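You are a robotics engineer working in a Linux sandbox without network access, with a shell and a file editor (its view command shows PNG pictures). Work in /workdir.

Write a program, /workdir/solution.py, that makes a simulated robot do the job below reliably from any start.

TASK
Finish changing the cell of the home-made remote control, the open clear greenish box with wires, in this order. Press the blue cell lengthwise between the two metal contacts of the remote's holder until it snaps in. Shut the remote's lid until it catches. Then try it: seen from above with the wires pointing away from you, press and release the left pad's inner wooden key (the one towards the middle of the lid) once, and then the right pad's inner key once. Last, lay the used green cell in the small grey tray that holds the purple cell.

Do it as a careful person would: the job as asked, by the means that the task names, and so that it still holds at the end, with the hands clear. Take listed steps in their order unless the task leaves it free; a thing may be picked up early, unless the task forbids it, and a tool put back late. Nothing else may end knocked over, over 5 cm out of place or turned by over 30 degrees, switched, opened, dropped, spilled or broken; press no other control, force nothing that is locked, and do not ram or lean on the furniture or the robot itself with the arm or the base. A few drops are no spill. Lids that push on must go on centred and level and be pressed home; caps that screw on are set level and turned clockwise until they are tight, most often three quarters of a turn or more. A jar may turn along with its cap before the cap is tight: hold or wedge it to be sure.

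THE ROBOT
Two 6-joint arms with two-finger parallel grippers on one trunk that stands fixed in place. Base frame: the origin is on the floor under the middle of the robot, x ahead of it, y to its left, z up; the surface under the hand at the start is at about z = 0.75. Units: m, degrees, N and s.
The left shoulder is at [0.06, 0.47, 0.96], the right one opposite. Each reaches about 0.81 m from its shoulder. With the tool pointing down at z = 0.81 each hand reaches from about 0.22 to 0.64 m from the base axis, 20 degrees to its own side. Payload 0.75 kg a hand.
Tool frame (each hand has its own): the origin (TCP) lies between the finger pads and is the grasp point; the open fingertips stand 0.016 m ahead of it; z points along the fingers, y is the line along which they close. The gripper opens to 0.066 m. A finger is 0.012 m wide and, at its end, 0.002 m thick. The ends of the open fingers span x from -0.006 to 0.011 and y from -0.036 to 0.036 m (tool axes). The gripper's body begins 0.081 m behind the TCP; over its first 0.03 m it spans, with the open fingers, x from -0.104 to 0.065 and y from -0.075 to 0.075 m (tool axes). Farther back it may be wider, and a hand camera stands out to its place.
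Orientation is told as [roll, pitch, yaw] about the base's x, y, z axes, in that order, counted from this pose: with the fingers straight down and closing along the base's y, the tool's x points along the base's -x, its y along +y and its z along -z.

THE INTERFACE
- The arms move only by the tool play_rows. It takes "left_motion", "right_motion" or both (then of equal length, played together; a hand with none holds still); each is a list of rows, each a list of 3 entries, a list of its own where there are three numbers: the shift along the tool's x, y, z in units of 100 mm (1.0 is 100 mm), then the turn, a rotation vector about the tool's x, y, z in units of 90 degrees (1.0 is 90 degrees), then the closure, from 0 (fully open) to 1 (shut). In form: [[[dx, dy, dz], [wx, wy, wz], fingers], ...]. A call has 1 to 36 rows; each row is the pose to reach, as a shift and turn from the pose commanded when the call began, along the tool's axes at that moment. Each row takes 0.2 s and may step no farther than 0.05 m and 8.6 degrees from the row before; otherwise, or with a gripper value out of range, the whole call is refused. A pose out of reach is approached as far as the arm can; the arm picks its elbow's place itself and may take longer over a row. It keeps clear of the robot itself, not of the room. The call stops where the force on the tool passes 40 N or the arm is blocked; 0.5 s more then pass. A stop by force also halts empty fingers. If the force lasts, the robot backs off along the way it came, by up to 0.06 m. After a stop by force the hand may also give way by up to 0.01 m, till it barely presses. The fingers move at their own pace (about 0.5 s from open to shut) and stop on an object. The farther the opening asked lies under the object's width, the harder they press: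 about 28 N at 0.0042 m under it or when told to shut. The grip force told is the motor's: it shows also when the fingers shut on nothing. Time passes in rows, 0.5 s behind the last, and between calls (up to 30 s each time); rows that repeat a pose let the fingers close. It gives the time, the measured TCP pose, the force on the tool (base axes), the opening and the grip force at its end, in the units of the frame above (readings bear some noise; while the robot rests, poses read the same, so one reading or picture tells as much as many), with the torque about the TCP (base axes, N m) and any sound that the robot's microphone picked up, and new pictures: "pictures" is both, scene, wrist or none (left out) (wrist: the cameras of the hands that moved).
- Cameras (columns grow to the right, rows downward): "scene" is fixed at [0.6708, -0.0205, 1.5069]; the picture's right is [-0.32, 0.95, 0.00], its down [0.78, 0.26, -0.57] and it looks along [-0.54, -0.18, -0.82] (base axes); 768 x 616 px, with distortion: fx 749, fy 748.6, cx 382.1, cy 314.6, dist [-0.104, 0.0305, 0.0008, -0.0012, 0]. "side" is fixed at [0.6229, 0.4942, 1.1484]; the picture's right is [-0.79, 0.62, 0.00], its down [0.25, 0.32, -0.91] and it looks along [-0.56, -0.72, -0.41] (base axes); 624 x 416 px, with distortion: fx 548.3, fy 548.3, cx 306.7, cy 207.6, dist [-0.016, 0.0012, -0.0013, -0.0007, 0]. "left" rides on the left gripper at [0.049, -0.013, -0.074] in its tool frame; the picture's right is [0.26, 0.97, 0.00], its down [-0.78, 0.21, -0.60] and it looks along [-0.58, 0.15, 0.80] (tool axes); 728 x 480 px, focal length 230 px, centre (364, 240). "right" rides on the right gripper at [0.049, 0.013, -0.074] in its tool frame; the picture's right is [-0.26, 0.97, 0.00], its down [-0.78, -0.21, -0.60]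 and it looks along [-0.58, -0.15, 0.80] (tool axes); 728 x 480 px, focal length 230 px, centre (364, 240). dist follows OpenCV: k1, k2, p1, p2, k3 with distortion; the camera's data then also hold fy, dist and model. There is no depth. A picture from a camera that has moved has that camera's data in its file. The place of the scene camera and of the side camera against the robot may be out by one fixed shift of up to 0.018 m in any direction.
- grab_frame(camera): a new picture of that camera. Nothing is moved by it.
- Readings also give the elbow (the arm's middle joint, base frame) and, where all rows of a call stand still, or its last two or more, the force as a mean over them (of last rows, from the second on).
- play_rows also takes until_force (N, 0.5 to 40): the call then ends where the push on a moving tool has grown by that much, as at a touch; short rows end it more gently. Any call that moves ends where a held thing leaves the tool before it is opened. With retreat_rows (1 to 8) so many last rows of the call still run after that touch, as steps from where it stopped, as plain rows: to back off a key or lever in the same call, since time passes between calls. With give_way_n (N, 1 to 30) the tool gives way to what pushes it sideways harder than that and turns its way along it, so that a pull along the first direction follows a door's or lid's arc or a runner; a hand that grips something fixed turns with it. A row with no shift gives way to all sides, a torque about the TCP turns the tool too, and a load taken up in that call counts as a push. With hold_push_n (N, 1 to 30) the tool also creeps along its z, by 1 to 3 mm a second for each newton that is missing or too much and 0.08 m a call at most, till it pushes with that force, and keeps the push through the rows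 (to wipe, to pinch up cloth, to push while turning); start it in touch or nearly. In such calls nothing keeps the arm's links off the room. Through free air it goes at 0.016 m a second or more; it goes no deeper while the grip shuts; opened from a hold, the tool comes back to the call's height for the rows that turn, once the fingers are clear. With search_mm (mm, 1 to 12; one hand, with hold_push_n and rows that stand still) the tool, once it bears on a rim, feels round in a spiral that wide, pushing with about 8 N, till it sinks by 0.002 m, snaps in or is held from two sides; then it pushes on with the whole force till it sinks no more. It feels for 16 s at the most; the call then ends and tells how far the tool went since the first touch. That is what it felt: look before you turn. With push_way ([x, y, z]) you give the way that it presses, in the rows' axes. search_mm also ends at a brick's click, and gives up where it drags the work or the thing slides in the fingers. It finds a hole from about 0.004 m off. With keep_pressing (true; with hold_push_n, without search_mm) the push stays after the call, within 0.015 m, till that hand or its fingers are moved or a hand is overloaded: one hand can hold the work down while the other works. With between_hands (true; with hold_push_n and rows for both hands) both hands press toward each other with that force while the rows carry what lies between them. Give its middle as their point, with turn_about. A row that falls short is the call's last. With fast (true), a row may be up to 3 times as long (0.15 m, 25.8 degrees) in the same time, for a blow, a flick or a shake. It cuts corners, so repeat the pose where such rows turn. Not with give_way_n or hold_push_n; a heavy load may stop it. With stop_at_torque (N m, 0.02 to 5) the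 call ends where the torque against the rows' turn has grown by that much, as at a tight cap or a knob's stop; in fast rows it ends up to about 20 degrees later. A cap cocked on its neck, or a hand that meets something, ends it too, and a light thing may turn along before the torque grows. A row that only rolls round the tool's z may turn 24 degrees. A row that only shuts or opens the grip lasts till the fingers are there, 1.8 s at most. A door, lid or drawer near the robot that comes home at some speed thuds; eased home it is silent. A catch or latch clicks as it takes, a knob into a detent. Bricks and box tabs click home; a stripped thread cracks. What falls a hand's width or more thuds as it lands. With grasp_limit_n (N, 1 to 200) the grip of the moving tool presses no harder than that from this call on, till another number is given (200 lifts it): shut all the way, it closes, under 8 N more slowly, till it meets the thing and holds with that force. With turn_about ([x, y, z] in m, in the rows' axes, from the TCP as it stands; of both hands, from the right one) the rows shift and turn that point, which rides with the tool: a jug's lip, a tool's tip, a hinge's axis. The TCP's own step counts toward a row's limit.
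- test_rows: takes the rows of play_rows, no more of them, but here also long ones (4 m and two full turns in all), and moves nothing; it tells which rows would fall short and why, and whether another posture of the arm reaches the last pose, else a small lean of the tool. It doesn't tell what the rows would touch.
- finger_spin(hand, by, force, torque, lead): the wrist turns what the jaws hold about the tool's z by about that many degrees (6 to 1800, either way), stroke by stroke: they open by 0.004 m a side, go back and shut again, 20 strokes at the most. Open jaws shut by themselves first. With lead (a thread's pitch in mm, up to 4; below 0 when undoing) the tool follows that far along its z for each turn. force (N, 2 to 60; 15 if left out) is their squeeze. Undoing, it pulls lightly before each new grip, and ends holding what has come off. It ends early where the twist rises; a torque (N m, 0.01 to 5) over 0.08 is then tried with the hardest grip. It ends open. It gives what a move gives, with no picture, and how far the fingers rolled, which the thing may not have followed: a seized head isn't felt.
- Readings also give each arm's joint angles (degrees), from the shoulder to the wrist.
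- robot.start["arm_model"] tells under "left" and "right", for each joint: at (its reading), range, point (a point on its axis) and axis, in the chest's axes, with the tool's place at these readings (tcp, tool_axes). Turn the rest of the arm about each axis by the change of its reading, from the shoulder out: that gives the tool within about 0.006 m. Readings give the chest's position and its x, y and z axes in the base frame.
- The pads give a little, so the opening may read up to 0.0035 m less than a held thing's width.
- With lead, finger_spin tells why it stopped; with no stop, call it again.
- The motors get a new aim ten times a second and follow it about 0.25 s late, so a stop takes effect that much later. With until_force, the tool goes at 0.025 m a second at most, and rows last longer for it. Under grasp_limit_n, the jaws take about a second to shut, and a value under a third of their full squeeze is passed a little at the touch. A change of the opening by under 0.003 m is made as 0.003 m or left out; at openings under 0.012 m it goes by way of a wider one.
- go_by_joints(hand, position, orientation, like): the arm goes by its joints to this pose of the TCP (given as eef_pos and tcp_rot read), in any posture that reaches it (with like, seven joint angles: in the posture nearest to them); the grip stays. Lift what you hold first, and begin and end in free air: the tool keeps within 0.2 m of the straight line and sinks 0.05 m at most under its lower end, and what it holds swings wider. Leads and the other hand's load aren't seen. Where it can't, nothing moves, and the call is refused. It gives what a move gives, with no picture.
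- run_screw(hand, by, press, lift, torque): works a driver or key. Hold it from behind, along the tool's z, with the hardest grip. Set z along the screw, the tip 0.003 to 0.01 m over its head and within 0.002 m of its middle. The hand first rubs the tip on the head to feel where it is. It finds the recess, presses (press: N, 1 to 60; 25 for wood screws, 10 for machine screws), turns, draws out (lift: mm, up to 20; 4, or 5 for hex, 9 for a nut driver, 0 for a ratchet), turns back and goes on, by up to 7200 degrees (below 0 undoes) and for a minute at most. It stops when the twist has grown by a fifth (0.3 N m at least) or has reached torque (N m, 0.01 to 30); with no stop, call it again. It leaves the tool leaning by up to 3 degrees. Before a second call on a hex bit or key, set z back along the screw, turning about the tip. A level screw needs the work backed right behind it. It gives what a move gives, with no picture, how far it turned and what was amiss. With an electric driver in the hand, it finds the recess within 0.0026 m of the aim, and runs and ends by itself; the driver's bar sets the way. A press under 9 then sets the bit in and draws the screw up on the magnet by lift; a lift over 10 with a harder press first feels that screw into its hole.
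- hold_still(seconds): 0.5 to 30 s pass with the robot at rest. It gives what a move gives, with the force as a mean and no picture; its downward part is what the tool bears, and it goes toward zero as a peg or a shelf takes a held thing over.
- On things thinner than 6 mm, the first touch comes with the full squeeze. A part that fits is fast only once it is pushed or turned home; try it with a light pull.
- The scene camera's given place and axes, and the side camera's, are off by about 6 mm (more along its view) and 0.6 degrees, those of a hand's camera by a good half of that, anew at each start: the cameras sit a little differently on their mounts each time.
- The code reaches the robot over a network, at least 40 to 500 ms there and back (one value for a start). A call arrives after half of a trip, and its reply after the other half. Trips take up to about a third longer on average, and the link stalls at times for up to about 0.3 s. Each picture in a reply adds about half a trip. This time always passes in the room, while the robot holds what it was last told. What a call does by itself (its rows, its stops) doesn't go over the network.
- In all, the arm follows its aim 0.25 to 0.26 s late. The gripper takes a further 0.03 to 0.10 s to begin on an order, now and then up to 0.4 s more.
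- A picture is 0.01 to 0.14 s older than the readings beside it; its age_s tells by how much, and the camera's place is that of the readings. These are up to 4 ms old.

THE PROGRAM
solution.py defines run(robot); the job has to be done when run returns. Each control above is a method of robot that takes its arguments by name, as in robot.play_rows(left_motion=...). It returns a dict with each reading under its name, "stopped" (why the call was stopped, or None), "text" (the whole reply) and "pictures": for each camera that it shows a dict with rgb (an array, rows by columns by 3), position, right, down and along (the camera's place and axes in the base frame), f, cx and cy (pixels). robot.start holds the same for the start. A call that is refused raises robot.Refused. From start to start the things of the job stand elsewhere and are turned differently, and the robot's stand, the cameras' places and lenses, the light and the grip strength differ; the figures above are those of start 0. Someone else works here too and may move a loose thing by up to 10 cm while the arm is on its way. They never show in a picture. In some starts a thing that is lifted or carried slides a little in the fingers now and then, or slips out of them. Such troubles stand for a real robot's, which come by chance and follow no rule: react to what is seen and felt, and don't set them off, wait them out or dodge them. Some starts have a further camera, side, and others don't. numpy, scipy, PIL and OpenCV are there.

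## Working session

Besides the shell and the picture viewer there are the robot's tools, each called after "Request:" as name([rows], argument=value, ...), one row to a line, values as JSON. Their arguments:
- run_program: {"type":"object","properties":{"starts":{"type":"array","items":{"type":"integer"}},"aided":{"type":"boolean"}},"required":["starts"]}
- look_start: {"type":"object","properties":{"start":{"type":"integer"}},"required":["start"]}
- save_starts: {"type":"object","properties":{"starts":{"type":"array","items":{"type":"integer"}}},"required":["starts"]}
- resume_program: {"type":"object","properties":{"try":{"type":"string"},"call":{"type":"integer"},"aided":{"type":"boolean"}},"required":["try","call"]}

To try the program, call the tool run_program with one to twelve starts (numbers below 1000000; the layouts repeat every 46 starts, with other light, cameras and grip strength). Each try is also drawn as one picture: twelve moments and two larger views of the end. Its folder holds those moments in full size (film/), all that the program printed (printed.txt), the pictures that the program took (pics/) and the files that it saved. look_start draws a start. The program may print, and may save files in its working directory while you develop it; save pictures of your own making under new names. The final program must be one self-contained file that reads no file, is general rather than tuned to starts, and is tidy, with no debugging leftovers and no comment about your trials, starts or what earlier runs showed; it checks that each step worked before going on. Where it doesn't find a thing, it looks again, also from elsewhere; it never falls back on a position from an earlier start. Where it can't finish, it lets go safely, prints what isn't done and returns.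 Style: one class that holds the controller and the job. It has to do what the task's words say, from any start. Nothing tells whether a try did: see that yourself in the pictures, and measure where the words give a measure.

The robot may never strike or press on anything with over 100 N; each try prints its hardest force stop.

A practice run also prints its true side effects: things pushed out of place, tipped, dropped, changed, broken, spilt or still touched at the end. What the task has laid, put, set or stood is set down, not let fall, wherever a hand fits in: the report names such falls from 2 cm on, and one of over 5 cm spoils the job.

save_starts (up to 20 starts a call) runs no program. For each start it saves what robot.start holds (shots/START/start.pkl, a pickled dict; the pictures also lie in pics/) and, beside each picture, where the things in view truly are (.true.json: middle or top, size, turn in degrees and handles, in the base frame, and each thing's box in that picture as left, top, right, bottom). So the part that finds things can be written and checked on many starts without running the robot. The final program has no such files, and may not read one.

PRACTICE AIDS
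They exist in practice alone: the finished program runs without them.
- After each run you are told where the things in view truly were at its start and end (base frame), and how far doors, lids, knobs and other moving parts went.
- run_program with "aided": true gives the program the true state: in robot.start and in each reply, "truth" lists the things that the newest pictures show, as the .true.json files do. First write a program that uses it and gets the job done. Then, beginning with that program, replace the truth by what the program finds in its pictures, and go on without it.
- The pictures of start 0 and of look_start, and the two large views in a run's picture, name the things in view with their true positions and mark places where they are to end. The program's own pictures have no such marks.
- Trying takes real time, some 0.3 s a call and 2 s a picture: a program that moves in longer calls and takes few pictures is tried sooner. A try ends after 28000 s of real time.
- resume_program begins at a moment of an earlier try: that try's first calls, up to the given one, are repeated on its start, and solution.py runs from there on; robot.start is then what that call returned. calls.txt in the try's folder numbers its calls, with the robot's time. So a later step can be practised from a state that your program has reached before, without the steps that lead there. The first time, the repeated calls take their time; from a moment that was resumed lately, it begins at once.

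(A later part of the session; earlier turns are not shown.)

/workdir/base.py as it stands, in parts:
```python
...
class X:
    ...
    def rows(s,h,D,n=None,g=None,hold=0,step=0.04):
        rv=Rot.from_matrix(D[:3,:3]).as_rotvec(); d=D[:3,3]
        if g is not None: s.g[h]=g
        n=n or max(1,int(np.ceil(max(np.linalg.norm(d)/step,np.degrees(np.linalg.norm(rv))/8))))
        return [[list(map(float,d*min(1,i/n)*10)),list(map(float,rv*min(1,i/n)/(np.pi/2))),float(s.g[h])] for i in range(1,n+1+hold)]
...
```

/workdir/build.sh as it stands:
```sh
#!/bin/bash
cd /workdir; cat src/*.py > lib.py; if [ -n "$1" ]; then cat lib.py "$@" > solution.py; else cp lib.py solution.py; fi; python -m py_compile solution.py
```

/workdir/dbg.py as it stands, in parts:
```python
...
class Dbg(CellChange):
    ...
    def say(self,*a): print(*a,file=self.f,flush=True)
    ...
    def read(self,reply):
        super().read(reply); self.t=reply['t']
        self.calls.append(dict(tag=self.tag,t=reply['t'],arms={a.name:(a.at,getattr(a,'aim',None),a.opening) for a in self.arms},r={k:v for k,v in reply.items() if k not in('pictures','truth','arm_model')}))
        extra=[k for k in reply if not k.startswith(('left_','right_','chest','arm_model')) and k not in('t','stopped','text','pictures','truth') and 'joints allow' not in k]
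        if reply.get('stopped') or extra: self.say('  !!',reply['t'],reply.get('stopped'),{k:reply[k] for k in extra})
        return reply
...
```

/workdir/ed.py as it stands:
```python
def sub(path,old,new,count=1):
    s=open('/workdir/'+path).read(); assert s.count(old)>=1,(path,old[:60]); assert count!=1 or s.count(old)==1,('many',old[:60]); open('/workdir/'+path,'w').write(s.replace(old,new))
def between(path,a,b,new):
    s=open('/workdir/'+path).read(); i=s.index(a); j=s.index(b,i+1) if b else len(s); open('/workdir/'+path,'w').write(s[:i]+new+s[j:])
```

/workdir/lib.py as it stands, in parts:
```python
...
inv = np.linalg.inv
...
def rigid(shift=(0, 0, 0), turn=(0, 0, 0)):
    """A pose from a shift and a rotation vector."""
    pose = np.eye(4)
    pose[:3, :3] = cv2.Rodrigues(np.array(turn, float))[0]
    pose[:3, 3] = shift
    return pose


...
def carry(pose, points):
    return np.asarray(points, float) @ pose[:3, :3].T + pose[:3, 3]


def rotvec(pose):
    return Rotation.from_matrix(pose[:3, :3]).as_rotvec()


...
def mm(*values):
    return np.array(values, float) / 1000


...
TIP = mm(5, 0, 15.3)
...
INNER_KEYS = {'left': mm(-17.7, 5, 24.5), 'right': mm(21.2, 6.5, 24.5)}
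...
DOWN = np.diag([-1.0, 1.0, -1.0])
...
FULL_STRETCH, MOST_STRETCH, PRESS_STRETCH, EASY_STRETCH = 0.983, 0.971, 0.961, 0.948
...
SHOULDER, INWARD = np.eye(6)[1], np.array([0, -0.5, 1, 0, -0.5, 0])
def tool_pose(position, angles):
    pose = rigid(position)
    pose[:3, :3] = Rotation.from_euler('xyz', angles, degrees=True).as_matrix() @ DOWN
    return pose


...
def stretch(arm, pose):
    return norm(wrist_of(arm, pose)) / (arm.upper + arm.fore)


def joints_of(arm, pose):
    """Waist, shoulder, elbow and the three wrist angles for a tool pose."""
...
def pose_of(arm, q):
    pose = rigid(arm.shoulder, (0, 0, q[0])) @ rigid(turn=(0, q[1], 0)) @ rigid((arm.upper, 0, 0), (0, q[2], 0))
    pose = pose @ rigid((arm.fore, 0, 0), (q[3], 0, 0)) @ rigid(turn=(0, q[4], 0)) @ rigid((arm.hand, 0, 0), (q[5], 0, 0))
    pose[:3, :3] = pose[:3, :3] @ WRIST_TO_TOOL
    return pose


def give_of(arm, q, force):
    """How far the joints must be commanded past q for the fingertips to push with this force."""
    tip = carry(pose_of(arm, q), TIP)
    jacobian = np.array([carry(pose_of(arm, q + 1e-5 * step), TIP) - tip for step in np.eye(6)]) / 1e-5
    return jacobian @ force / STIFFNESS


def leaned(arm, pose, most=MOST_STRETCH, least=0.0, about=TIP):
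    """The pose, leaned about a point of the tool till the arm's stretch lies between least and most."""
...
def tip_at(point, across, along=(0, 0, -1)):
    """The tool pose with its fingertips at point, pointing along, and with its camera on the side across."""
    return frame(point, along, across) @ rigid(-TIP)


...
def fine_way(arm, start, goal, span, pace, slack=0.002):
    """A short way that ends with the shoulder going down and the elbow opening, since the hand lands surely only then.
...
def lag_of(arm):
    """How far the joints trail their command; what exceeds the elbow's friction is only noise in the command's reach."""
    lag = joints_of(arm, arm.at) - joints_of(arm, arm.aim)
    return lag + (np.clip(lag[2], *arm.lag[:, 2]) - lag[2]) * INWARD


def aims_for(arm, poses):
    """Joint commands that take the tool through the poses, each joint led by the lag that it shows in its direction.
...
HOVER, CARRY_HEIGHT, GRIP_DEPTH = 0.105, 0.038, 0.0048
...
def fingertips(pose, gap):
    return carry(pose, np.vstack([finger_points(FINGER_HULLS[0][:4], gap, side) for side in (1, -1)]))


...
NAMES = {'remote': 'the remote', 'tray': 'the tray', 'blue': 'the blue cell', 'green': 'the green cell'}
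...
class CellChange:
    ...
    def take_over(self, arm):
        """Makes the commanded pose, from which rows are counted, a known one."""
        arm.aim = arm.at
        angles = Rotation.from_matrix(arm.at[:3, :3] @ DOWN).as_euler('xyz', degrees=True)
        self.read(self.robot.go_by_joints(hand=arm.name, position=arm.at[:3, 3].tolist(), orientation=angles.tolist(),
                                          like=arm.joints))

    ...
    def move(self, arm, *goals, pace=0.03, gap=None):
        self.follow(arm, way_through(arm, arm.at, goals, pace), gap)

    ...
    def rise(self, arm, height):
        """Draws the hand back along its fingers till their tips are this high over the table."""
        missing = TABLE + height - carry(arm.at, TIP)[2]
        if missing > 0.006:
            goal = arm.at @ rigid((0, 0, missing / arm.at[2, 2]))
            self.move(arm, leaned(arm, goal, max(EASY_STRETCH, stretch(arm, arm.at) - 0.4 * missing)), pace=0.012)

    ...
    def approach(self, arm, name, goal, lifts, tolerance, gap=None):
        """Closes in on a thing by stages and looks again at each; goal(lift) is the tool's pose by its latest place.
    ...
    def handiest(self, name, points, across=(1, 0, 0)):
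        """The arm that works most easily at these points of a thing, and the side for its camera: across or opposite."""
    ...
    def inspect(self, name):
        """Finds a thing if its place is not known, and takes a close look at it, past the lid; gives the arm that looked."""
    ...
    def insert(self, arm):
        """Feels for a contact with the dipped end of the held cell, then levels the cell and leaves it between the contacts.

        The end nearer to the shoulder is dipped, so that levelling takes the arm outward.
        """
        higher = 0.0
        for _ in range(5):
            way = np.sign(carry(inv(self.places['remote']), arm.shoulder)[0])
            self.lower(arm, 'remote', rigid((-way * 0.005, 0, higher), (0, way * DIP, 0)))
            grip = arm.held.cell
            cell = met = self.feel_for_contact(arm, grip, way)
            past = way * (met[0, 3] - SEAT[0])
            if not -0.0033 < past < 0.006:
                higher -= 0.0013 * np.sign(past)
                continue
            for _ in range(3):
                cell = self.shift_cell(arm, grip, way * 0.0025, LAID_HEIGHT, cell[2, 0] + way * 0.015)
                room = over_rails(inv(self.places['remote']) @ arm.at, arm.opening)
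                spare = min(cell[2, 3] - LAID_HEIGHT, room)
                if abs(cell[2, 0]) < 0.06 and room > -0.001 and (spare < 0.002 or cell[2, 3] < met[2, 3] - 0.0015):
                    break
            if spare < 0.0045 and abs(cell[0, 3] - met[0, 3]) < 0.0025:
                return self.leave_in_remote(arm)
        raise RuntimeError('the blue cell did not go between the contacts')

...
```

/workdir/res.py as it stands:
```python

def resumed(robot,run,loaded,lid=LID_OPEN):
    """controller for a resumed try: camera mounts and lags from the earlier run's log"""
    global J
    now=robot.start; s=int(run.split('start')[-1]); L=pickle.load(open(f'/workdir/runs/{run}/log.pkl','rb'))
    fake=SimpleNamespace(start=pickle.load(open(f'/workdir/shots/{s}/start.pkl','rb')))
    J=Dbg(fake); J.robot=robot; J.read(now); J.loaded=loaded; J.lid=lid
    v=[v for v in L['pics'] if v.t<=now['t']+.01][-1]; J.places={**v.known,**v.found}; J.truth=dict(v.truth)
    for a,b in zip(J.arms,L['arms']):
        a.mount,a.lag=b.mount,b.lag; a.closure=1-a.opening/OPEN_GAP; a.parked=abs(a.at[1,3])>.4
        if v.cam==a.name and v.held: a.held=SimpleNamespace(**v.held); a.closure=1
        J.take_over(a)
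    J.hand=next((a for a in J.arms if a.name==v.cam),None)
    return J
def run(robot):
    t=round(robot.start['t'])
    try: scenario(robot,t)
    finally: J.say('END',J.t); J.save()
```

```bash
cd /workdir; grep -n " 29[3-6]\.[0-9] s" runs/028_start8/calls.txt; grep -n " 13[0-2]\.[0-9] s" runs/028_start32/calls.txt
cat > x11.py <<'E'
RUNS={295:'028_start8',131:'028_start32'}
def scenario(robot,t):
    run=RUNS[min(RUNS,key=lambda k:abs(k-t))]
    J=resumed(robot,run,True,0.0); J.missing=set(NAMES)-set(J.places); arm=J.hand
    side=J.handiest('remote',list(INNER_KEYS.values()))[1]
    rng=np.random.default_rng(0); R={}
    def raw(qs,**k):
        back=inv(arm.aim); rows=[]
        for q in qs:
            last=pose_of(arm,q); row=back@last; rows.append([(row[:3,3]*10).tolist(),(rotvec(row)*2/np.pi).tolist(),1.0])
        arm.aim=last; e=len(J.heard)
        r=J.read(robot.play_rows(**{arm.name+'_motion':rows},pictures='none',**k))
        if r['stopped'] or 'hold_push_n' in k: J.lasttext=r['text']; return J.heard[e:].count('click'),True
        return J.heard[e:].count('click'),False
    def press(point,mode):
        def goal(lift):
            place = J.places['remote']
            pose = leaned(arm, place @ tip_at(point + (0, 0, lift), side), PRESS_STRETCH)
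            corners = fingertips(pose, 0)
            weights = np.exp(-(corners - corners[0]) @ place[:3, 2] / 0.001)
            return rigid(carry(pose, TIP) - weights @ corners / weights.sum()) @ pose
        J.approach(arm,'remote',goal,(0.03,0.008+0.003*rng.random()),mm(2.5,2.5,4),0)
        contact=goal(0)
        down = fine_way(arm, arm.at, contact, stretch(arm, arm.at), 0.004)
        bottom = joints_of(arm, down[-1]); first=joints_of(arm,arm.aim)
        aims=aims_for(arm,down)[0]
        give = give_of(arm, bottom, -8 * J.places['remote'][:3, 2]); last=aims[-1]+give
        ramp=lambda n,end=last:[first+(end-first)*(k+1)/n for k in range(n)]
        if mode=='one': n,lost=raw([last,last])
        elif mode=='slow': n,lost=raw(ramp(30))
        elif mode=='until': n,lost=raw(ramp(5,last+0.5*give),until_force=10)
        elif mode=='hold': n,lost=raw([first]*10,hold_push_n=6)
        elif mode=='fast': n,lost=raw([last,last],fast=True)
        elif mode=='shoulder':
            q=first.copy(); q[1]=last[1]+0.004; n,lost=raw([q,q])
        tip=1e3*(carry(inv(J.places['remote'])@arm.at,TIP)-carry(inv(J.places['remote'])@contact,TIP))
        e=len(J.heard)
        if lost: J.take_over(arm)
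        t=J.heard[e:].count('click'); q=joints_of(arm,arm.aim); q[1]=joints_of(arm,arm.at)[1]-0.04-arm.lag[1,1]
        m,l2=raw([q,q])
        if l2: J.take_over(arm)
        R.setdefault(mode,[]).append('%d%s%d%s(%.0f,%.0f,%.1f)'%(n,'+%d+'%t if t else '',m,'F'*lost,*tip))
        J.say('ONE',mode,R[mode][-1])
    for k in range(4):
      for m in ('one','slow','until','hold','shoulder'):
        for pad in ('left','right'):
            try: press(INNER_KEYS[pad],m)
            except (RuntimeError,robot.Refused) as e: J.say('ERR',e); J.take_over(arm); J.rise(arm,HOVER); J.inspect('remote')
    for m in R: J.say('RES',m,*R[m])
E
./build.sh dbg.py res.py x11.py
```

```text
186:186 294.0 s play_rows
187:187 294.4 s grab_frame
188:188 296.1 s play_rows
189:189 296.4 s grab_frame
106:106 130.3 s play_rows
107:107 130.4 s grab_frame
108:108 132.0 s play_rows
109:109 132.1 s grab_frame
```

Request:
resume_program(try="028_start8", call=187, aided=true)

```text
start 8: the program ran to its end; ended at 833 s after 379 calls; force stops 0; side effects: none; picture: runs/029_start8/film.png
truly, at the start (base frame, m): remote control middle [0.373, -0.103, 0.76], turned -18.0 degrees; remote control lid middle [0.354, -0.161, 0.792], turned to 120.2 degrees (shut 0.0, open 125.0); left pad inner key middle [0.334, -0.163, 0.795], slid to -0.0 (shut 0.0, open 0.002); right pad inner key middle [0.373, -0.176, 0.797], slid to -0.0 (shut 0.0, open 0.002); lithium cell middle [0.28, -0.049, 0.757], turned -52.0 degrees; cell tray top [0.34, 0.05, 0.753], turned -90.0 degrees; right pad forward key middle [0.383, -0.187, 0.809], slid to -0.0 (shut 0.0, open 0.002); spare motor middle [0.385, -0.46, 0.758], turned -30.0 degrees; right pad outer key middle [0.396, -0.184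, 0.796], slid to -0.0 (shut 0.0, open 0.002); lithium cell middle [0.364, 0.05, 0.761], turned -89.0 degrees; left pad forward key middle [0.319, -0.166, 0.808], slid to -0.0 (shut 0.0, open 0.002); cell tray middle [0.34, 0.05, 0.757], turned -90.0 degrees; right pad reverse key middle [0.386, -0.174, 0.785], slid to -0.0 (shut 0.0, open 0.002); solder coil middle [0.44, -0.49, 0.754], turned -90.0 degrees; lithium cell middle [0.3, -0.22, 0.757], turned -90.0 degrees; far small motor middle [0.414, -0.02, 0.758], turned 160.0 degrees
truly, at the end (base frame, m): remote control middle [0.391, -0.043, 0.76], turned -26.0 degrees; remote control lid middle [0.389, -0.044, 0.77], turned to -0.0 degrees (shut 0.0, open 125.0); left pad inner key middle [0.376, -0.03, 0.775], slid to -0.0 (shut 0.0, open 0.002); right pad inner key middle [0.413, -0.047, 0.775], slid to -0.0 (shut 0.0, open 0.002); lithium cell middle [0.28, -0.049, 0.757], turned -52.0 degrees; cell tray top [0.34, 0.051, 0.753], turned -90.0 degrees; left pad reverse key middle [0.358, -0.035, 0.775], slid to -0.0 (shut 0.0, open 0.002); left pad forward key middle [0.371, -0.012, 0.775], slid to -0.0 (shut 0.0, open 0.002); left pad outer key middle [0.352, -0.016, 0.775], slid to -0.0 (shut 0.0, open 0.002); right pad reverse key middle [0.418, -0.064, 0.775], slid to -0.0 (shut 0.0, open 0.002); right pad forward key middle [0.431, -0.04, 0.775], slid to -0.0 (shut 0.0, open 0.002); right pad outer key middle [0.435, -0.058, 0.775], slid to -0.0 (shut 0.0, open 0.002); lithium cell middle [0.381, -0.063, 0.759], turned -25.0 degrees; far small motor middle [0.454, -0.008, 0.757], turned 52.0 degrees; far small motor flag middle [0.458, -0.011, 0.758], turned to 2085445.6 degrees (shut 0.0, open 360.0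); lithium cell middle [0.365, 0.051, 0.761], turned -89.0 degrees
truly, parts that move: remote control lid turns from 0 (shut) to 125 (open) degrees: 120.2 at the start, -0 to 124.8 on the way, -0 at the end; left pad inner key slides from 0 (shut) to 2 (open) mm: -0 at the start, -0 to 1.5 on the way, -0 at the end; right pad inner key slides from 0 (shut) to 2 (open) mm: -0 at the start, -0 to 1.5 on the way, -0 at the end; right pad forward key slides from 0 (shut) to 2 (open) mm: -0 at the start, -0 to -0 on the way, -0 at the end; right pad outer key slides from 0 (shut) to 2 (open) mm: -0 at the start, -0 to -0 on the way, -0 at the end; left pad forward key slides from 0 (shut) to 2 (open) mm: -0 at the start, -0 to -0 on the way, -0 at the end; right pad reverse key slides from 0 (shut) to 2 (open) mm: -0 at the start, -0 to -0 on the way, -0 at the end; left pad outer key slides from 0 (shut) to 2 (open) mm: -0 at the start, -0 to -0 on the way, -0 at the end
```

Request:
resume_program(try="028_start32", call=107, aided=true)

```text
start 32: the program ran to its end; ended at 568 s after 416 calls; force stops 2, the hardest at 40 N; side effects: none; picture: runs/030_start32/film.png
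truly, at the start (base frame, m): remote control middle [0.435, -0.034, 0.76], turned -126.0 degrees; remote control lid middle [0.386, 0.003, 0.792], turned to 120.2 degrees (shut 0.0, open 125.0); left pad inner key middle [0.39, 0.021, 0.795], slid to -0.0 (shut 0.0, open 0.002); right pad inner key middle [0.366, -0.011, 0.797], slid to -0.0 (shut 0.0, open 0.002); lithium cell middle [0.29, 0.106, 0.757], turned -118.0 degrees; cell tray top [0.39, 0.15, 0.753], turned -90.0 degrees; near gear motor flag middle [0.398, -0.128, 0.755], turned to 0.0 degrees (shut 0.0, open 360.0); lithium cell middle [0.35, -0.12, 0.757], turned -90.0 degrees; lithium cell middle [0.414, 0.15, 0.761], turned -89.0 degrees; near gear motor middle [0.42, -0.135, 0.755], turned 75.0 degrees; left pad forward key middle [0.392, 0.036, 0.808], slid to -0.0 (shut 0.0, open 0.002); cell tray middle [0.39, 0.15, 0.757], turned -90.0 degrees; near small motor middle [0.428, -0.116, 0.758], turned 57.0 degrees; near small motor flag middle [0.424, -0.113, 0.758], turned to 0.0 degrees (shut 0.0, open 360.0); left pad outer key middle [0.406, 0.044, 0.797], slid to -0.0 (shut 0.0, open 0.002); right pad outer key middle [0.351, -0.031, 0.796], slid to -0.0 (shut 0.0, open 0.002)
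truly, at the end (base frame, m): remote control middle [0.456, -0.02, 0.76], turned -125.0 degrees; remote control lid middle [0.455, -0.018, 0.77], turned to -0.0 degrees (shut 0.0, open 125.0); left pad inner key middle [0.471, -0.008, 0.775], slid to -0.0 (shut 0.0, open 0.002); right pad inner key middle [0.449, -0.042, 0.775], slid to -0.0 (shut 0.0, open 0.002); lithium cell middle [0.29, 0.106, 0.757], turned -118.0 degrees; cell tray top [0.39, 0.15, 0.753], turned -90.0 degrees; right pad reverse key middle [0.431, -0.043, 0.775], slid to -0.0 (shut 0.0, open 0.002); right pad forward key middle [0.453, -0.06, 0.775], slid to -0.0 (shut 0.0, open 0.002); right pad outer key middle [0.434, -0.062, 0.775], slid to -0.0 (shut 0.0, open 0.002); left pad reverse key middle [0.469, 0.011, 0.775], slid to -0.0 (shut 0.0, open 0.002); left pad forward key middle [0.49, -0.005, 0.775], slid to -0.0 (shut 0.0, open 0.002); left pad outer key middle [0.488, 0.014, 0.775], slid to -0.0 (shut 0.0, open 0.002); lithium cell middle [0.438, -0.007, 0.759], turned -126.0 degrees; near small motor flag middle [0.424, -0.113, 0.758], turned to 1843015.3 degrees (shut 0.0, open 360.0); near small motor middle [0.428, -0.116, 0.758], turned 57.0 degrees; far gear motor flag middle [0.485, -0.107, 0.755], turned to -0.0 degrees (shut 0.0, open 360.0)
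truly, parts that move: remote control lid turns from 0 (shut) to 125 (open) degrees: 120.2 at the start, -0 to 123.3 on the way, -0 at the end; left pad inner key slides from 0 (shut) to 2 (open) mm: -0 at the start, -0 to 1.5 on the way, -0 at the end; right pad inner key slides from 0 (shut) to 2 (open) mm: -0 at the start, -0 to 1.5 on the way, -0 at the end; near gear motor flag turns from 0 (shut) to 360 (open) degrees: 0 at the start, 0 to 0 on the way, 0 at the end; left pad forward key slides from 0 (shut) to 2 (open) mm: -0 at the start, -0 to -0 on the way, -0 at the end; near small motor flag turns from 0 (shut) to 360 (open) degrees: 0 at the start, 0 to 1.84302e+06 on the way, 1.84302e+06 at the end; left pad outer key slides from 0 (shut) to 2 (open) mm: -0 at the start, -0 to -0 on the way, -0 at the end; right pad outer key slides from 0 (shut) to 2 (open) mm: -0 at the start, -0 to -0 on the way, -0 at the end
```

```bash
cd /workdir; grep -h "RES\|ERR" runs/029_start8/log.txt runs/030_start32/log.txt | cut -c1-260
```

```text
ERR row 1 steps farther than a row can; nothing moved
ERR row 1 steps farther than a row can; nothing moved
ERR row 1 steps farther than a row can; nothing moved
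ERR row 1 steps farther than a row can; nothing moved
ERR row 1 steps farther than a row can; nothing moved
ERR row 1 steps farther than a row can; nothing moved
ERR row 1 steps farther than a row can; nothing moved
ERR row 1 steps farther than a row can; nothing moved
ERR row 1 steps farther than a row can; nothing moved
ERR row 1 steps farther than a row can; nothing moved
ERR row 1 steps farther than a row can; nothing moved
ERR row 1 steps farther than a row can; nothing moved
ERR row 1 steps farther than a row can; nothing moved
ERR row 1 steps farther than a row can; nothing moved
ERR row 1 steps farther than a row can; nothing moved
ERR row 1 steps farther than a row can; nothing moved
ERR row 1 steps farther than a row can; nothing moved
ERR row 1 steps farther than a row can; nothing moved
ERR row 1 steps farther than a row can; nothing moved
ERR row 1 steps farther than a row can; nothing moved
ERR row 1 steps farther than a row can; nothing moved
ERR row 1 steps farther than a row can; nothing moved
ERR row 1 steps farther than a row can; nothing moved
ERR row 1 steps farther than a row can; nothing moved
ERR row 1 steps farther than a row can; nothing moved
ERR row 1 steps farther than a row can; nothing moved
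RES until 20F(-1,1,3.7) 00F(2,-3,7.3) 20F(-0,-3,0.7) 42F(-0,-3,1.9) 21F(0,1,0.3) 4+4+0F(1,-2,0.3) 00F(1,-3,5.3) 42F(-0,-2,3.2)
RES hold 20F(3,3,0.2) 20F(1,4,-0.0) 40F(1,5,-0.2) 20F(2,3,-0.2) 20F(3,4,0.2) 20F(-0,4,0.1)
ERR row 1 steps farther than a row can; nothing moved
ERR row 1 steps farther than a row can; nothing moved
ERR row 1 steps farther than a row can; nothing moved
ERR row 1 steps farther than a row can; nothing moved
ERR row 1 steps farther than a row can; nothing moved
ERR row 1 steps farther than a row can; nothing moved
ERR row 1 steps farther than a row can; nothing moved
ERR row 1 steps farther than a row can; nothing moved
ERR row 1 steps farther than a row can; nothing moved
ERR row 1 steps farther than a row can; nothing moved
ERR row 1 steps farther than a row can; nothing moved
ERR row 1 steps farther than a row can; nothing moved
ERR row 1 steps farther than a row can; nothing moved
ERR row 1 steps farther than a row can; nothing moved
ERR row 1 steps farther than a row can; nothing moved
ERR row 1 steps farther than a row can; nothing moved
ERR row 1 steps farther than a row can; nothing moved
ERR row 1 steps farther than a row can; nothing moved
ERR row 1 steps farther than a row can; nothing moved
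ERR row 1 steps farther than a row can; nothing moved
ERR row 1 steps farther than a row can; nothing moved
ERR row 1 steps farther than a row can; nothing moved
ERR row 1 steps farther than a row can; nothing moved
ERR row 1 steps farther than a row can; nothing moved
ERR row 1 steps farther than a row can; nothing moved
ERR row 1 steps farther than a row can; nothing moved
ERR row 1 steps farther than a row can; nothing moved
ERR row 1 steps farther than a row can; nothing moved
ERR row 1 steps farther than a row can; nothing moved
ERR row 1 steps farther than a row can; nothing moved
ERR row 1 steps farther than a row can; nothing moved
ERR row 1 steps farther than a row can; nothing moved
ERR row 1 steps farther than a row can; nothing moved
ERR row 1 steps farther than a row can; nothing moved
ERR row 1 steps farther than a row can; nothing moved
ERR row 1 steps farther than a row can; nothing moved
ERR row 1 steps farther than a row can; nothing moved
ERR row 1 steps farther than a row can; nothing moved
ERR row 1 steps farther than a row can; nothing moved
RES until 00F(-0,0,9.1)
```

```bash
cd /workdir; python3 - <<'E'
from ed import *
sub('x11.py',"m,l2=raw([q,q])","m,l2=raw([q,q],fast=True)")
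sub('x11.py',"if mode=='one': n,lost=raw([last,last])","if mode=='one': n,lost=raw([last,last],fast=True)")
sub('x11.py',"q[1]=last[1]+0.004; n,lost=raw([q,q])","q[1]=last[1]+0.004; n,lost=raw([q,q],fast=True)")
sub('x11.py',"('one','slow','until','hold','shoulder')","('one','slow','hold','shoulder')")
sub('x11.py',"range(4)","range(5)")
E
./build.sh dbg.py res.py x11.py
```

```text
(no output)
```

Request:
resume_program(try="028_start8", call=187)

```text
start 8: the program ran to its end; ended at 739 s after 297 calls; force stops 1, the hardest at 40 N; side effects: none; picture: runs/031_start8/film.png
truly, at the start (base frame, m): remote control middle [0.373, -0.103, 0.76], turned -18.0 degrees; remote control lid middle [0.354, -0.161, 0.792], turned to 120.2 degrees (shut 0.0, open 125.0); left pad inner key middle [0.334, -0.163, 0.795], slid to -0.0 (shut 0.0, open 0.002); right pad inner key middle [0.373, -0.176, 0.797], slid to -0.0 (shut 0.0, open 0.002); lithium cell middle [0.28, -0.049, 0.757], turned -52.0 degrees; cell tray top [0.34, 0.05, 0.753], turned -90.0 degrees; right pad forward key middle [0.383, -0.187, 0.809], slid to -0.0 (shut 0.0, open 0.002); spare motor middle [0.385, -0.46, 0.758], turned -30.0 degrees; right pad outer key middle [0.396, -0.184, 0.796], slid to -0.0 (shut 0.0, open 0.002); lithium cell middle [0.364, 0.05, 0.761], turned -89.0 degrees; left pad forward key middle [0.319, -0.166, 0.808], slid to -0.0 (shut 0.0, open 0.002); cell tray middle [0.34, 0.05, 0.757], turned -90.0 degrees; right pad reverse key middle [0.386, -0.174, 0.785], slid to -0.0 (shut 0.0, open 0.002); solder coil middle [0.44, -0.49, 0.754], turned -90.0 degrees; lithium cell middle [0.3, -0.22, 0.757], turned -90.0 degrees; far small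 motor middle [0.414, -0.02, 0.758], turned 160.0 degrees
truly, at the end (base frame, m): remote control middle [0.412, -0.025, 0.76], turned -24.0 degrees; remote control lid middle [0.41, -0.026, 0.77], turned to -0.0 degrees (shut 0.0, open 125.0); left pad inner key middle [0.397, -0.013, 0.775], slid to -0.0 (shut 0.0, open 0.002); right pad inner key middle [0.434, -0.028, 0.775], slid to -0.0 (shut 0.0, open 0.002); lithium cell middle [0.28, -0.049, 0.757], turned -52.0 degrees; cell tray top [0.343, 0.063, 0.753], turned -81.0 degrees; right pad forward key middle [0.452, -0.021, 0.775], slid to -0.0 (shut 0.0, open 0.002); right pad reverse key middle [0.44, -0.045, 0.775], slid to -0.0 (shut 0.0, open 0.002); right pad outer key middle [0.457, -0.039, 0.775], slid to -0.0 (shut 0.0, open 0.002); lithium cell middle [0.403, -0.045, 0.759], turned -23.0 degrees; left pad forward key middle [0.39, 0.005, 0.775], slid to -0.0 (shut 0.0, open 0.002); far small motor flag middle [0.47, 0.005, 0.758], turned to 1628000.9 degrees (shut 0.0, open 360.0); far small motor middle [0.467, 0.009, 0.757], turned 37.0 degrees; left pad reverse key middle [0.379, -0.019, 0.775], slid to -0.0 (shut 0.0, open 0.002); near small motor middle [0.457, -0.083, 0.758], turned 154.0 degrees; left pad outer key middle [0.372, 0.0, 0.775], slid to -0.0 (shut 0.0, open 0.002)
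truly, parts that move: remote control lid turns from 0 (shut) to 125 (open) degrees: 120.2 at the start, -0 to 120.2 on the way, -0 at the end; left pad inner key slides from 0 (shut) to 2 (open) mm: -0 at the start, -0 to 1.5 on the way, -0 at the end; right pad inner key slides from 0 (shut) to 2 (open) mm: -0 at the start, -0 to 1.5 on the way, -0 at the end; right pad forward key slides from 0 (shut) to 2 (open) mm: -0 at the start, -0 to -0 on the way, -0 at the end; right pad outer key slides from 0 (shut) to 2 (open) mm: -0 at the start, -0 to -0 on the way, -0 at the end; left pad forward key slides from 0 (shut) to 2 (open) mm: -0 at the start, -0 to -0 on the way, -0 at the end; right pad reverse key slides from 0 (shut) to 2 (open) mm: -0 at the start, -0 to -0 on the way, -0 at the end; left pad reverse key slides from 0 (shut) to 2 (open) mm: -0 at the start, -0 to -0 on the way, -0 at the end
```

Request:
resume_program(try="028_start32", call=107)

```text
start 32: the program ran to its end; ended at 457 s after 282 calls; force stops 1, the hardest at 40 N; side effects: none; picture: runs/032_start32/film.png
truly, at the start (base frame, m): remote control middle [0.435, -0.034, 0.76], turned -126.0 degrees; remote control lid middle [0.386, 0.003, 0.792], turned to 120.2 degrees (shut 0.0, open 125.0); left pad inner key middle [0.39, 0.021, 0.795], slid to -0.0 (shut 0.0, open 0.002); right pad inner key middle [0.366, -0.011, 0.797], slid to -0.0 (shut 0.0, open 0.002); lithium cell middle [0.29, 0.106, 0.757], turned -118.0 degrees; cell tray top [0.39, 0.15, 0.753], turned -90.0 degrees; near gear motor flag middle [0.398, -0.128, 0.755], turned to 0.0 degrees (shut 0.0, open 360.0); lithium cell middle [0.35, -0.12, 0.757], turned -90.0 degrees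; lithium cell middle [0.414, 0.15, 0.761], turned -89.0 degrees; near gear motor middle [0.42, -0.135, 0.755], turned 75.0 degrees; left pad forward key middle [0.392, 0.036, 0.808], slid to -0.0 (shut 0.0, open 0.002); cell tray middle [0.39, 0.15, 0.757], turned -90.0 degrees; near small motor middle [0.428, -0.116, 0.758], turned 57.0 degrees; near small motor flag middle [0.424, -0.113, 0.758], turned to 0.0 degrees (shut 0.0, open 360.0); left pad outer key middle [0.406, 0.044, 0.797], slid to -0.0 (shut 0.0, open 0.002); right pad outer key middle [0.351, -0.031, 0.796], slid to -0.0 (shut 0.0, open 0.002)
truly, at the end (base frame, m): remote control middle [0.488, 0.013, 0.76], turned -129.0 degrees; remote control lid middle [0.487, 0.014, 0.77], turned to -0.0 degrees (shut 0.0, open 125.0); left pad inner key middle [0.504, 0.024, 0.775], slid to -0.0 (shut 0.0, open 0.002); right pad inner key middle [0.479, -0.009, 0.775], slid to -0.0 (shut 0.0, open 0.002); lithium cell middle [0.29, 0.106, 0.757], turned -118.0 degrees; cell tray top [0.39, 0.15, 0.753], turned -90.0 degrees; right pad reverse key middle [0.461, -0.009, 0.775], slid to -0.0 (shut 0.0, open 0.002); right pad forward key middle [0.482, -0.027, 0.775], slid to -0.0 (shut 0.0, open 0.002); right pad outer key middle [0.463, -0.028, 0.775], slid to -0.0 (shut 0.0, open 0.002); left pad forward key middle [0.523, 0.025, 0.775], slid to -0.0 (shut 0.0, open 0.002); left pad reverse key middle [0.503, 0.042, 0.775], slid to -0.0 (shut 0.0, open 0.002); lithium cell middle [0.471, 0.026, 0.759], turned -130.0 degrees; left pad outer key middle [0.522, 0.044, 0.775], slid to -0.0 (shut 0.0, open 0.002); far small motor flag middle [0.568, -0.007, 0.758], turned to 1357027.3 degrees (shut 0.0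, open 360.0); far small motor middle [0.572, -0.01, 0.758], turned 60.0 degrees; far gear motor middle [0.507, -0.106, 0.755], turned 92.0 degrees
truly, parts that move: remote control lid turns from 0 (shut) to 125 (open) degrees: 120.2 at the start, -0 to 120.2 on the way, -0 at the end; left pad inner key slides from 0 (shut) to 2 (open) mm: -0 at the start, -0 to 1.5 on the way, -0 at the end; right pad inner key slides from 0 (shut) to 2 (open) mm: -0 at the start, -0 to 1.5 on the way, -0 at the end; near gear motor flag turns from 0 (shut) to 360 (open) degrees: 0 at the start, 0 to 0 on the way, 0 at the end; left pad forward key slides from 0 (shut) to 2 (open) mm: -0 at the start, -0 to -0 on the way, -0 at the end; near small motor flag turns from 0 (shut) to 360 (open) degrees: 0 at the start, 0 to 1.13423e+06 on the way, 1.13423e+06 at the end; left pad outer key slides from 0 (shut) to 2 (open) mm: -0 at the start, -0 to -0 on the way, -0 at the end; right pad outer key slides from 0 (shut) to 2 (open) mm: -0 at the start, -0 to -0 on the way, -0 at the end
```

```bash
cd /workdir; grep -h "RES\|ERR" runs/031_start8/log.txt runs/032_start32/log.txt | cut -c1-260 | uniq -c
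```

```text
      1 RES one 24(-0,-1,0.0) 20(-1,-1,-0.3) 44(-0,-2,0.5) 20(0,-2,-0.2) 20(-0,0,0.1) 20(1,-0,-0.4) 20(1,-2,-0.1) 40(2,2,-0.1) 20(0,-1,-0.1) 20(0,-2,-0.1)
      1 RES slow 20(0,2,0.2) 20(0,-0,-0.2) 20(2,-0,0.1) 20(2,0,-0.2) 20(-0,1,0.4) 20(-0,1,-0.2) 20(-0,-0,-0.0) 20(0,1,-0.5) 20(-1,1,0.0) 20(2,1,-0.4)
      1 RES hold 20F(2,4,0.4) 40F(4,4,-0.1) 20F(3,5,0.1) 20F(1,3,-0.1) 20F(1,3,-0.1) 40F(1,5,-0.1) 40F(3,5,0.3) 40F(3,5,-0.1) 20F(1,4,-0.0) 20F(3,5,-0.2)
      1 RES shoulder 20(1,-2,-0.1) 40(0,-3,-0.3) 40(-1,-3,0.3) 40(-0,-3,-0.3) 20(-2,-2,-0.0) 40(1,-2,-0.1) 40F(-0,-2,0.6) 40(1,0,-0.3) 20(-2,-4,0.2) 20(1,-0,-0.3)
      1 RES one 41(-0,0,0.5) 32(1,1,1.0) 20(1,-1,0.1) 40(-0,-1,0.6) 20(1,-2,0.0) 42(1,0,0.8) 20(0,-0,0.4) 20(1,-1,0.8) 20(1,-1,0.3) 20(0,0,0.6)
      1 RES slow 20(-1,-1,0.2) 20(-2,-1,0.6) 40(-1,-1,0.2) 20(-1,-1,0.2) 20(-1,-1,0.4) 20(-1,2,0.5) 20(-0,-1,0.1) 40(-1,-2,0.9) 40(-1,-2,0.4) 20(-1,1,0.3)
      1 RES hold 40F(-6,-1,0.6) 20F(-5,2,0.5) 40F(-9,-2,0.3) 20F(-4,2,0.6) 40F(-9,-0,0.2) 20F(-6,1,1.1) 40F(-13,1,0.4) 40F(-8,1,0.9) 00F(-17,-0,-2.7) 40F(-9,1,-3.0)
      1 RES shoulder 20(1,-0,0.3) 40(1,-0,0.6) 20(-1,-0,0.1) 4+4+0F(1,-1,1.7) 20(-1,-0,0.1) 20(1,-1,0.7) 20(-1,-1,0.3) 20(-1,0,0.3) 20(1,-1,0.1) 40(0,-1,0.3)
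```

```bash
cd /workdir; cat > x12.py <<'E'
RUNS={295:'028_start8',131:'028_start32',181:'028_start19'}
def scenario(robot,t):
    run=RUNS[min(RUNS,key=lambda k:abs(k-t))]
    J=resumed(robot,run,True,0.0); J.missing=set(NAMES)-set(J.places); arm=J.hand
    side=J.handiest('remote',list(INNER_KEYS.values()))[1]
    rng=np.random.default_rng(0); R={}
    def raw(qs,**k):
        back=inv(arm.aim); rows=[]
        for q in qs:
            last=pose_of(arm,q); row=back@last; rows.append([(row[:3,3]*10).tolist(),(rotvec(row)*2/np.pi).tolist(),1.0])
        e=len(J.heard)
        r=J.read(robot.play_rows(**{arm.name+'_motion':rows},pictures='none',**k)); arm.aim=last
        return J.heard[e:].count('click'),bool(r['stopped'])
    def goal_for(point,most):
        def goal(lift):
            place = J.places['remote']
            pose = leaned(arm, place @ tip_at(point + (0, 0, lift), side), most)
            corners = fingertips(pose, 0)
            weights = np.exp(-(corners - corners[0]) @ place[:3, 2] / 0.001)
            return rigid(carry(pose, TIP) - weights @ corners / weights.sum()) @ pose
        return goal
    for most in (0.961,0.92):
        goal=goal_for(INNER_KEYS['left'],most); J.approach(arm,'remote',goal,(0.05,0.03),mm(5,5,8),0)
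        q=joints_of(arm,arm.aim); q0=joints_of(arm,arm.at); z0=carry(arm.at,TIP)
        J.say('FREE',stretch(arm,arm.at))
        for k in range(20):
            if k>=4: q=q+0.001*SHOULDER
            raw([q]*(1 if k>1 else 12)); d=np.degrees(joints_of(arm,arm.at)-q0)
            J.say('FREE',' '.join('%.2f'%x for x in d[[1,2,4]]),'z %.1f'%(1e3*(carry(arm.at,TIP)-z0)[2]))
    def press(point,mode):
        kind,most,n=mode; goal=goal_for(point,most)
        J.approach(arm,'remote',goal,(0.03,0.005+0.002*rng.random()),mm(2.5,2.5,3),0)
        contact=goal(0)
        down = fine_way(arm, arm.at, contact, stretch(arm, arm.at), 0.004)
        bottom = joints_of(arm, down[-1]); first=joints_of(arm,arm.aim)
        aims=aims_for(arm,down)[0]
        give = give_of(arm, bottom, -8 * J.places['remote'][:3, 2]); last=aims[-1]+give
        if kind=='sh':
            q=joints_of(arm,arm.at); rate=(carry(pose_of(arm,q+1e-3*SHOULDER),TIP)-carry(arm.at,TIP))[2]/1e-3
            last=first+SHOULDER*((carry(contact,TIP)-carry(arm.at,TIP))[2]/rate+give[1]+max(0,lag_of(arm)[1]-arm.lag[0,1]))
        n,lost=raw([first+(last-first)*(k+1)/n for k in range(n)])
        tip=1e3*(carry(inv(J.places['remote'])@arm.at,TIP)-carry(inv(J.places['remote'])@contact,TIP))
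        if lost: J.take_over(arm)
        q=joints_of(arm,arm.aim); q[1]=joints_of(arm,arm.at)[1]-0.04-arm.lag[1,1]
        m,l2=raw([q,q],fast=True)
        if l2: J.take_over(arm)
        R.setdefault(mode,[]).append('%d%d%s(%.0f,%.0f,%.1f)'%(n,m,'F'*lost,*tip))
        J.say('ONE',mode,R[mode][-1],'%.3f'%stretch(arm,contact),'lean %.0f'%np.degrees(np.arccos(-contact[2,2])))
    for k in range(5):
      for m in (('all',0.961,30),('sh',0.961,30),('all',0.92,30),('sh',0.92,30)):
        for pad in ('left','right'):
            try: press(INNER_KEYS[pad],m)
            except (RuntimeError,robot.Refused) as e: J.say('ERR',e); J.take_over(arm); J.rise(arm,HOVER); J.inspect('remote')
    for m in R: J.say('RES',m,*R[m])
E
./build.sh dbg.py res.py x12.py
```

```text
(no output)
```

Request:
resume_program(try="028_start32", call=107)

```text
start 32: the program ran to its end; ended at 670 s after 337 calls; force stops 0; side effects: none; picture: runs/033_start32/film.png
truly, at the start (base frame, m): remote control middle [0.435, -0.034, 0.76], turned -126.0 degrees; remote control lid middle [0.386, 0.003, 0.792], turned to 120.2 degrees (shut 0.0, open 125.0); left pad inner key middle [0.39, 0.021, 0.795], slid to -0.0 (shut 0.0, open 0.002); right pad inner key middle [0.366, -0.011, 0.797], slid to -0.0 (shut 0.0, open 0.002); lithium cell middle [0.29, 0.106, 0.757], turned -118.0 degrees; cell tray top [0.39, 0.15, 0.753], turned -90.0 degrees; near gear motor flag middle [0.398, -0.128, 0.755], turned to 0.0 degrees (shut 0.0, open 360.0); lithium cell middle [0.35, -0.12, 0.757], turned -90.0 degrees; lithium cell middle [0.414, 0.15, 0.761], turned -89.0 degrees; near gear motor middle [0.42, -0.135, 0.755], turned 75.0 degrees; left pad forward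 key middle [0.392, 0.036, 0.808], slid to -0.0 (shut 0.0, open 0.002); cell tray middle [0.39, 0.15, 0.757], turned -90.0 degrees; near small motor middle [0.428, -0.116, 0.758], turned 57.0 degrees; near small motor flag middle [0.424, -0.113, 0.758], turned to 0.0 degrees (shut 0.0, open 360.0); left pad outer key middle [0.406, 0.044, 0.797], slid to -0.0 (shut 0.0, open 0.002); right pad outer key middle [0.351, -0.031, 0.796], slid to -0.0 (shut 0.0, open 0.002)
truly, at the end (base frame, m): remote control middle [0.449, -0.024, 0.76], turned -125.0 degrees; remote control lid middle [0.449, -0.022, 0.77], turned to -0.0 degrees (shut 0.0, open 125.0); left pad inner key middle [0.464, -0.012, 0.775], slid to -0.0 (shut 0.0, open 0.002); right pad inner key middle [0.442, -0.046, 0.775], slid to -0.0 (shut 0.0, open 0.002); lithium cell middle [0.29, 0.106, 0.757], turned -118.0 degrees; cell tray top [0.39, 0.15, 0.753], turned -90.0 degrees; right pad forward key middle [0.446, -0.064, 0.775], slid to -0.0 (shut 0.0, open 0.002); right pad reverse key middle [0.424, -0.048, 0.775], slid to -0.0 (shut 0.0, open 0.002); right pad outer key middle [0.428, -0.066, 0.775], slid to -0.0 (shut 0.0, open 0.002); left pad forward key middle [0.484, -0.009, 0.775], slid to -0.0 (shut 0.0, open 0.002); left pad reverse key middle [0.462, 0.007, 0.775], slid to -0.0 (shut 0.0, open 0.002); lithium cell middle [0.432, -0.011, 0.759], turned -125.0 degrees; left pad outer key middle [0.482, 0.01, 0.775], slid to -0.0 (shut 0.0, open 0.002); far gear motor flag middle [0.485, -0.107, 0.755], turned to -0.0 degrees (shut 0.0, open 360.0); near small motor flag middle [0.424, -0.113, 0.758], turned to 3005814.4 degrees (shut 0.0, open 360.0); near small motor middle [0.428,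 -0.116, 0.758], turned 57.0 degrees
truly, parts that move: remote control lid turns from 0 (shut) to 125 (open) degrees: 120.2 at the start, -0 to 120.2 on the way, -0 at the end; left pad inner key slides from 0 (shut) to 2 (open) mm: -0 at the start, -0 to 1.5 on the way, -0 at the end; right pad inner key slides from 0 (shut) to 2 (open) mm: -0 at the start, -0 to 1.5 on the way, -0 at the end; near gear motor flag turns from 0 (shut) to 360 (open) degrees: 0 at the start, 0 to 0 on the way, 0 at the end; left pad forward key slides from 0 (shut) to 2 (open) mm: -0 at the start, -0 to -0 on the way, -0 at the end; near small motor flag turns from 0 (shut) to 360 (open) degrees: 0 at the start, 0 to 3.00581e+06 on the way, 3.00581e+06 at the end; left pad outer key slides from 0 (shut) to 2 (open) mm: -0 at the start, -0 to -0 on the way, -0 at the end; right pad outer key slides from 0 (shut) to 2 (open) mm: -0 at the start, -0 to -0 on the way, -0 at the end
```

```bash
cd /workdir; grep -h "FREE" runs/033_start32/log.txt | cut -c6- | paste -sd'|' ; grep -h "RES\|ERR" runs/033_start32/log.txt | cut -c1-260 | uniq -c; grep ONE runs/033_start32/log.txt | tail -4
```

```text
0.9601502856979207|0.07 -0.22 0.09 z 0.4|0.10 -0.30 0.16 z 0.6|0.14 -0.40 0.21 z 0.6|0.14 -0.41 0.22 z 0.7|0.18 -0.43 0.21 z 0.4|0.20 -0.47 0.22 z 0.4|0.28 -0.46 0.23 z -0.5|0.29 -0.28 -0.16 z -1.4|0.26 -0.17 -0.25 z -1.7|0.30 -0.19 -0.26 z -2.0|0.58 -0.48 0.25 z -3.5|0.63 -0.58 0.31 z -3.4|0.75 -0.75 0.45 z -3.8|0.77 -0.74 0.23 z -4.0|0.73 -0.63 0.15 z -4.2|0.82 -0.25 -0.22 z -7.1|0.79 -0.14 -0.31 z -7.4|0.89 -0.30 -0.04 z -7.6|1.13 -0.74 0.47 z -7.7|1.16 -0.78 0.48 z -7.8|0.9218825931296271|-0.08 0.05 -0.09 z 0.6|-0.04 -0.03 -0.16 z 0.6|0.02 -0.13 -0.11 z 0.6|0.04 -0.18 -0.10 z 0.6|0.04 -0.14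 -0.23 z 0.5|0.09 -0.21 -0.21 z 0.4|0.09 -0.20 -0.22 z 0.3|0.21 -0.17 -0.26 z -1.0|0.43 -0.38 0.13 z -2.4|0.46 -0.46 0.18 z -2.3|0.52 -0.56 0.21 z -2.4|0.55 -0.55 0.07 z -2.7|0.55 -0.52 0.05 z -2.8|0.70 -0.55 0.04 z -4.1|0.70 -0.55 0.03 z -4.2|0.85 -0.50 0.03 z -6.0|1.09 -0.61 0.20 z -7.9|1.11 -0.56 0.12 z -8.4|1.19 -0.65 0.14 z -8.7|1.22 -0.73 0.08 z -8.6
      1 RES ('all', 0.961, 30) 40(-1,0,0.3) 20(-2,-1,0.2) 20(-2,0,0.5) 40(-2,-1,0.6) 30(-1,-2,0.2) 40(-1,-0,0.7) 40(-1,1,0.3) 40(-1,-1,0.2) 20(-1,0,0.2) 20(-1,1,0.7)
      1 RES ('sh', 0.961, 30) 20(-2,1,0.4) 20(-2,1,0.5) 40(-2,1,0.4) 20(-2,1,0.4) 40(-1,1,0.4) 20(-2,0,0.6) 20(-2,1,0.5) 40(-0,0,0.5) 20(-2,-0,0.5) 20(-1,0,0.8)
      1 RES ('all', 0.92, 30) 20(-2,-2,0.4) 40(-1,-0,0.8) 20(-1,-2,0.4) 40(-1,1,0.6) 20(-2,-1,0.3) 20(-1,0,0.6) 20(-1,1,-0.1) 20(-1,-1,0.6) 20(-1,-0,0.5) 40(-1,-1,0.4)
      1 RES ('sh', 0.92, 30) 40(-2,0,0.6) 40(-1,2,0.7) 20(-3,-1,0.3) 20(-1,1,0.6) 20(-2,-1,0.5) 20(-1,1,0.7) 40(-2,-0,0.7) 40(-2,1,0.7) 20(-3,-1,0.4) 20(-2,1,0.6)
ONE ('all', 0.92, 30) 20(-1,-0,0.5) 0.927 lean 15
ONE ('all', 0.92, 30) 40(-1,-1,0.4) 0.922 lean 5
ONE ('sh', 0.92, 30) 20(-3,-1,0.4) 0.927 lean 15
ONE ('sh', 0.92, 30) 20(-2,1,0.6) 0.923 lean 5
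```

```bash
cd /workdir; cat > x13.py <<'E'
def run(robot):
    global J
    J=Dbg(robot); arm=J.arms[1]; J.take_over(arm)
    def raw(qs,**k):
        back=inv(arm.aim); rows=[]
        for q in qs:
            last=pose_of(arm,q); row=back@last; rows.append([(row[:3,3]*10).tolist(),(rotvec(row)*2/np.pi).tolist(),1.0])
        r=J.read(robot.play_rows(**{arm.name+'_motion':rows},pictures='none',**k)); arm.aim=last; return r
    P=leaned(arm,tool_pose((0.46,0,0.86),(0,0,0)),0.961,0.961)
    def reset():
        J.move(arm,rigid((0,0,0.04))@P); J.move(arm,P); return joints_of(arm,arm.aim)
    def series(name,step,n=18,rows=1):
        q=reset(); q0=q.copy(); o=[]
        for k in range(n):
            q=q+step(k); raw([q]*rows); o.append(np.degrees(joints_of(arm,arm.at)-q))
        o=np.array(o); J.say(name)
        for j in (1,2,4): J.say('  ',j,' '.join('%5.2f'%x for x in o[:,j]))
    series('still',lambda k:0*SHOULDER)
    series('roll',lambda k:0.01*np.eye(6)[5]*(-1)**k)
    series('shoulder',lambda k:0.001*SHOULDER)
    series('shoulder again',lambda k:0.001*SHOULDER)
    series('shoulder 4 rows',lambda k:0.001*SHOULDER,rows=4)
    series('shoulder tiny',lambda k:0.0001*SHOULDER)
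    series('shoulder big',lambda k:0.005*SHOULDER)
    q=reset(); o=[]
    for k in range(14):
        q=q+0.002*SHOULDER; T=pose_of(arm,q)
        r=J.read(robot.go_by_joints(hand=arm.name,position=T[:3,3].tolist(),orientation=Rotation.from_matrix(T[:3,:3]@DOWN).as_euler('xyz',degrees=True).tolist(),like=arm.joints))
        o.append(np.degrees(joints_of(arm,arm.at)-q))
    o=np.array(o); J.say('by joints',r['t'])
    for j in (1,2,4): J.say('  ',j,' '.join('%5.2f'%x for x in o[:,j]))
E
./build.sh dbg.py x13.py
```

```text
(no output)
```

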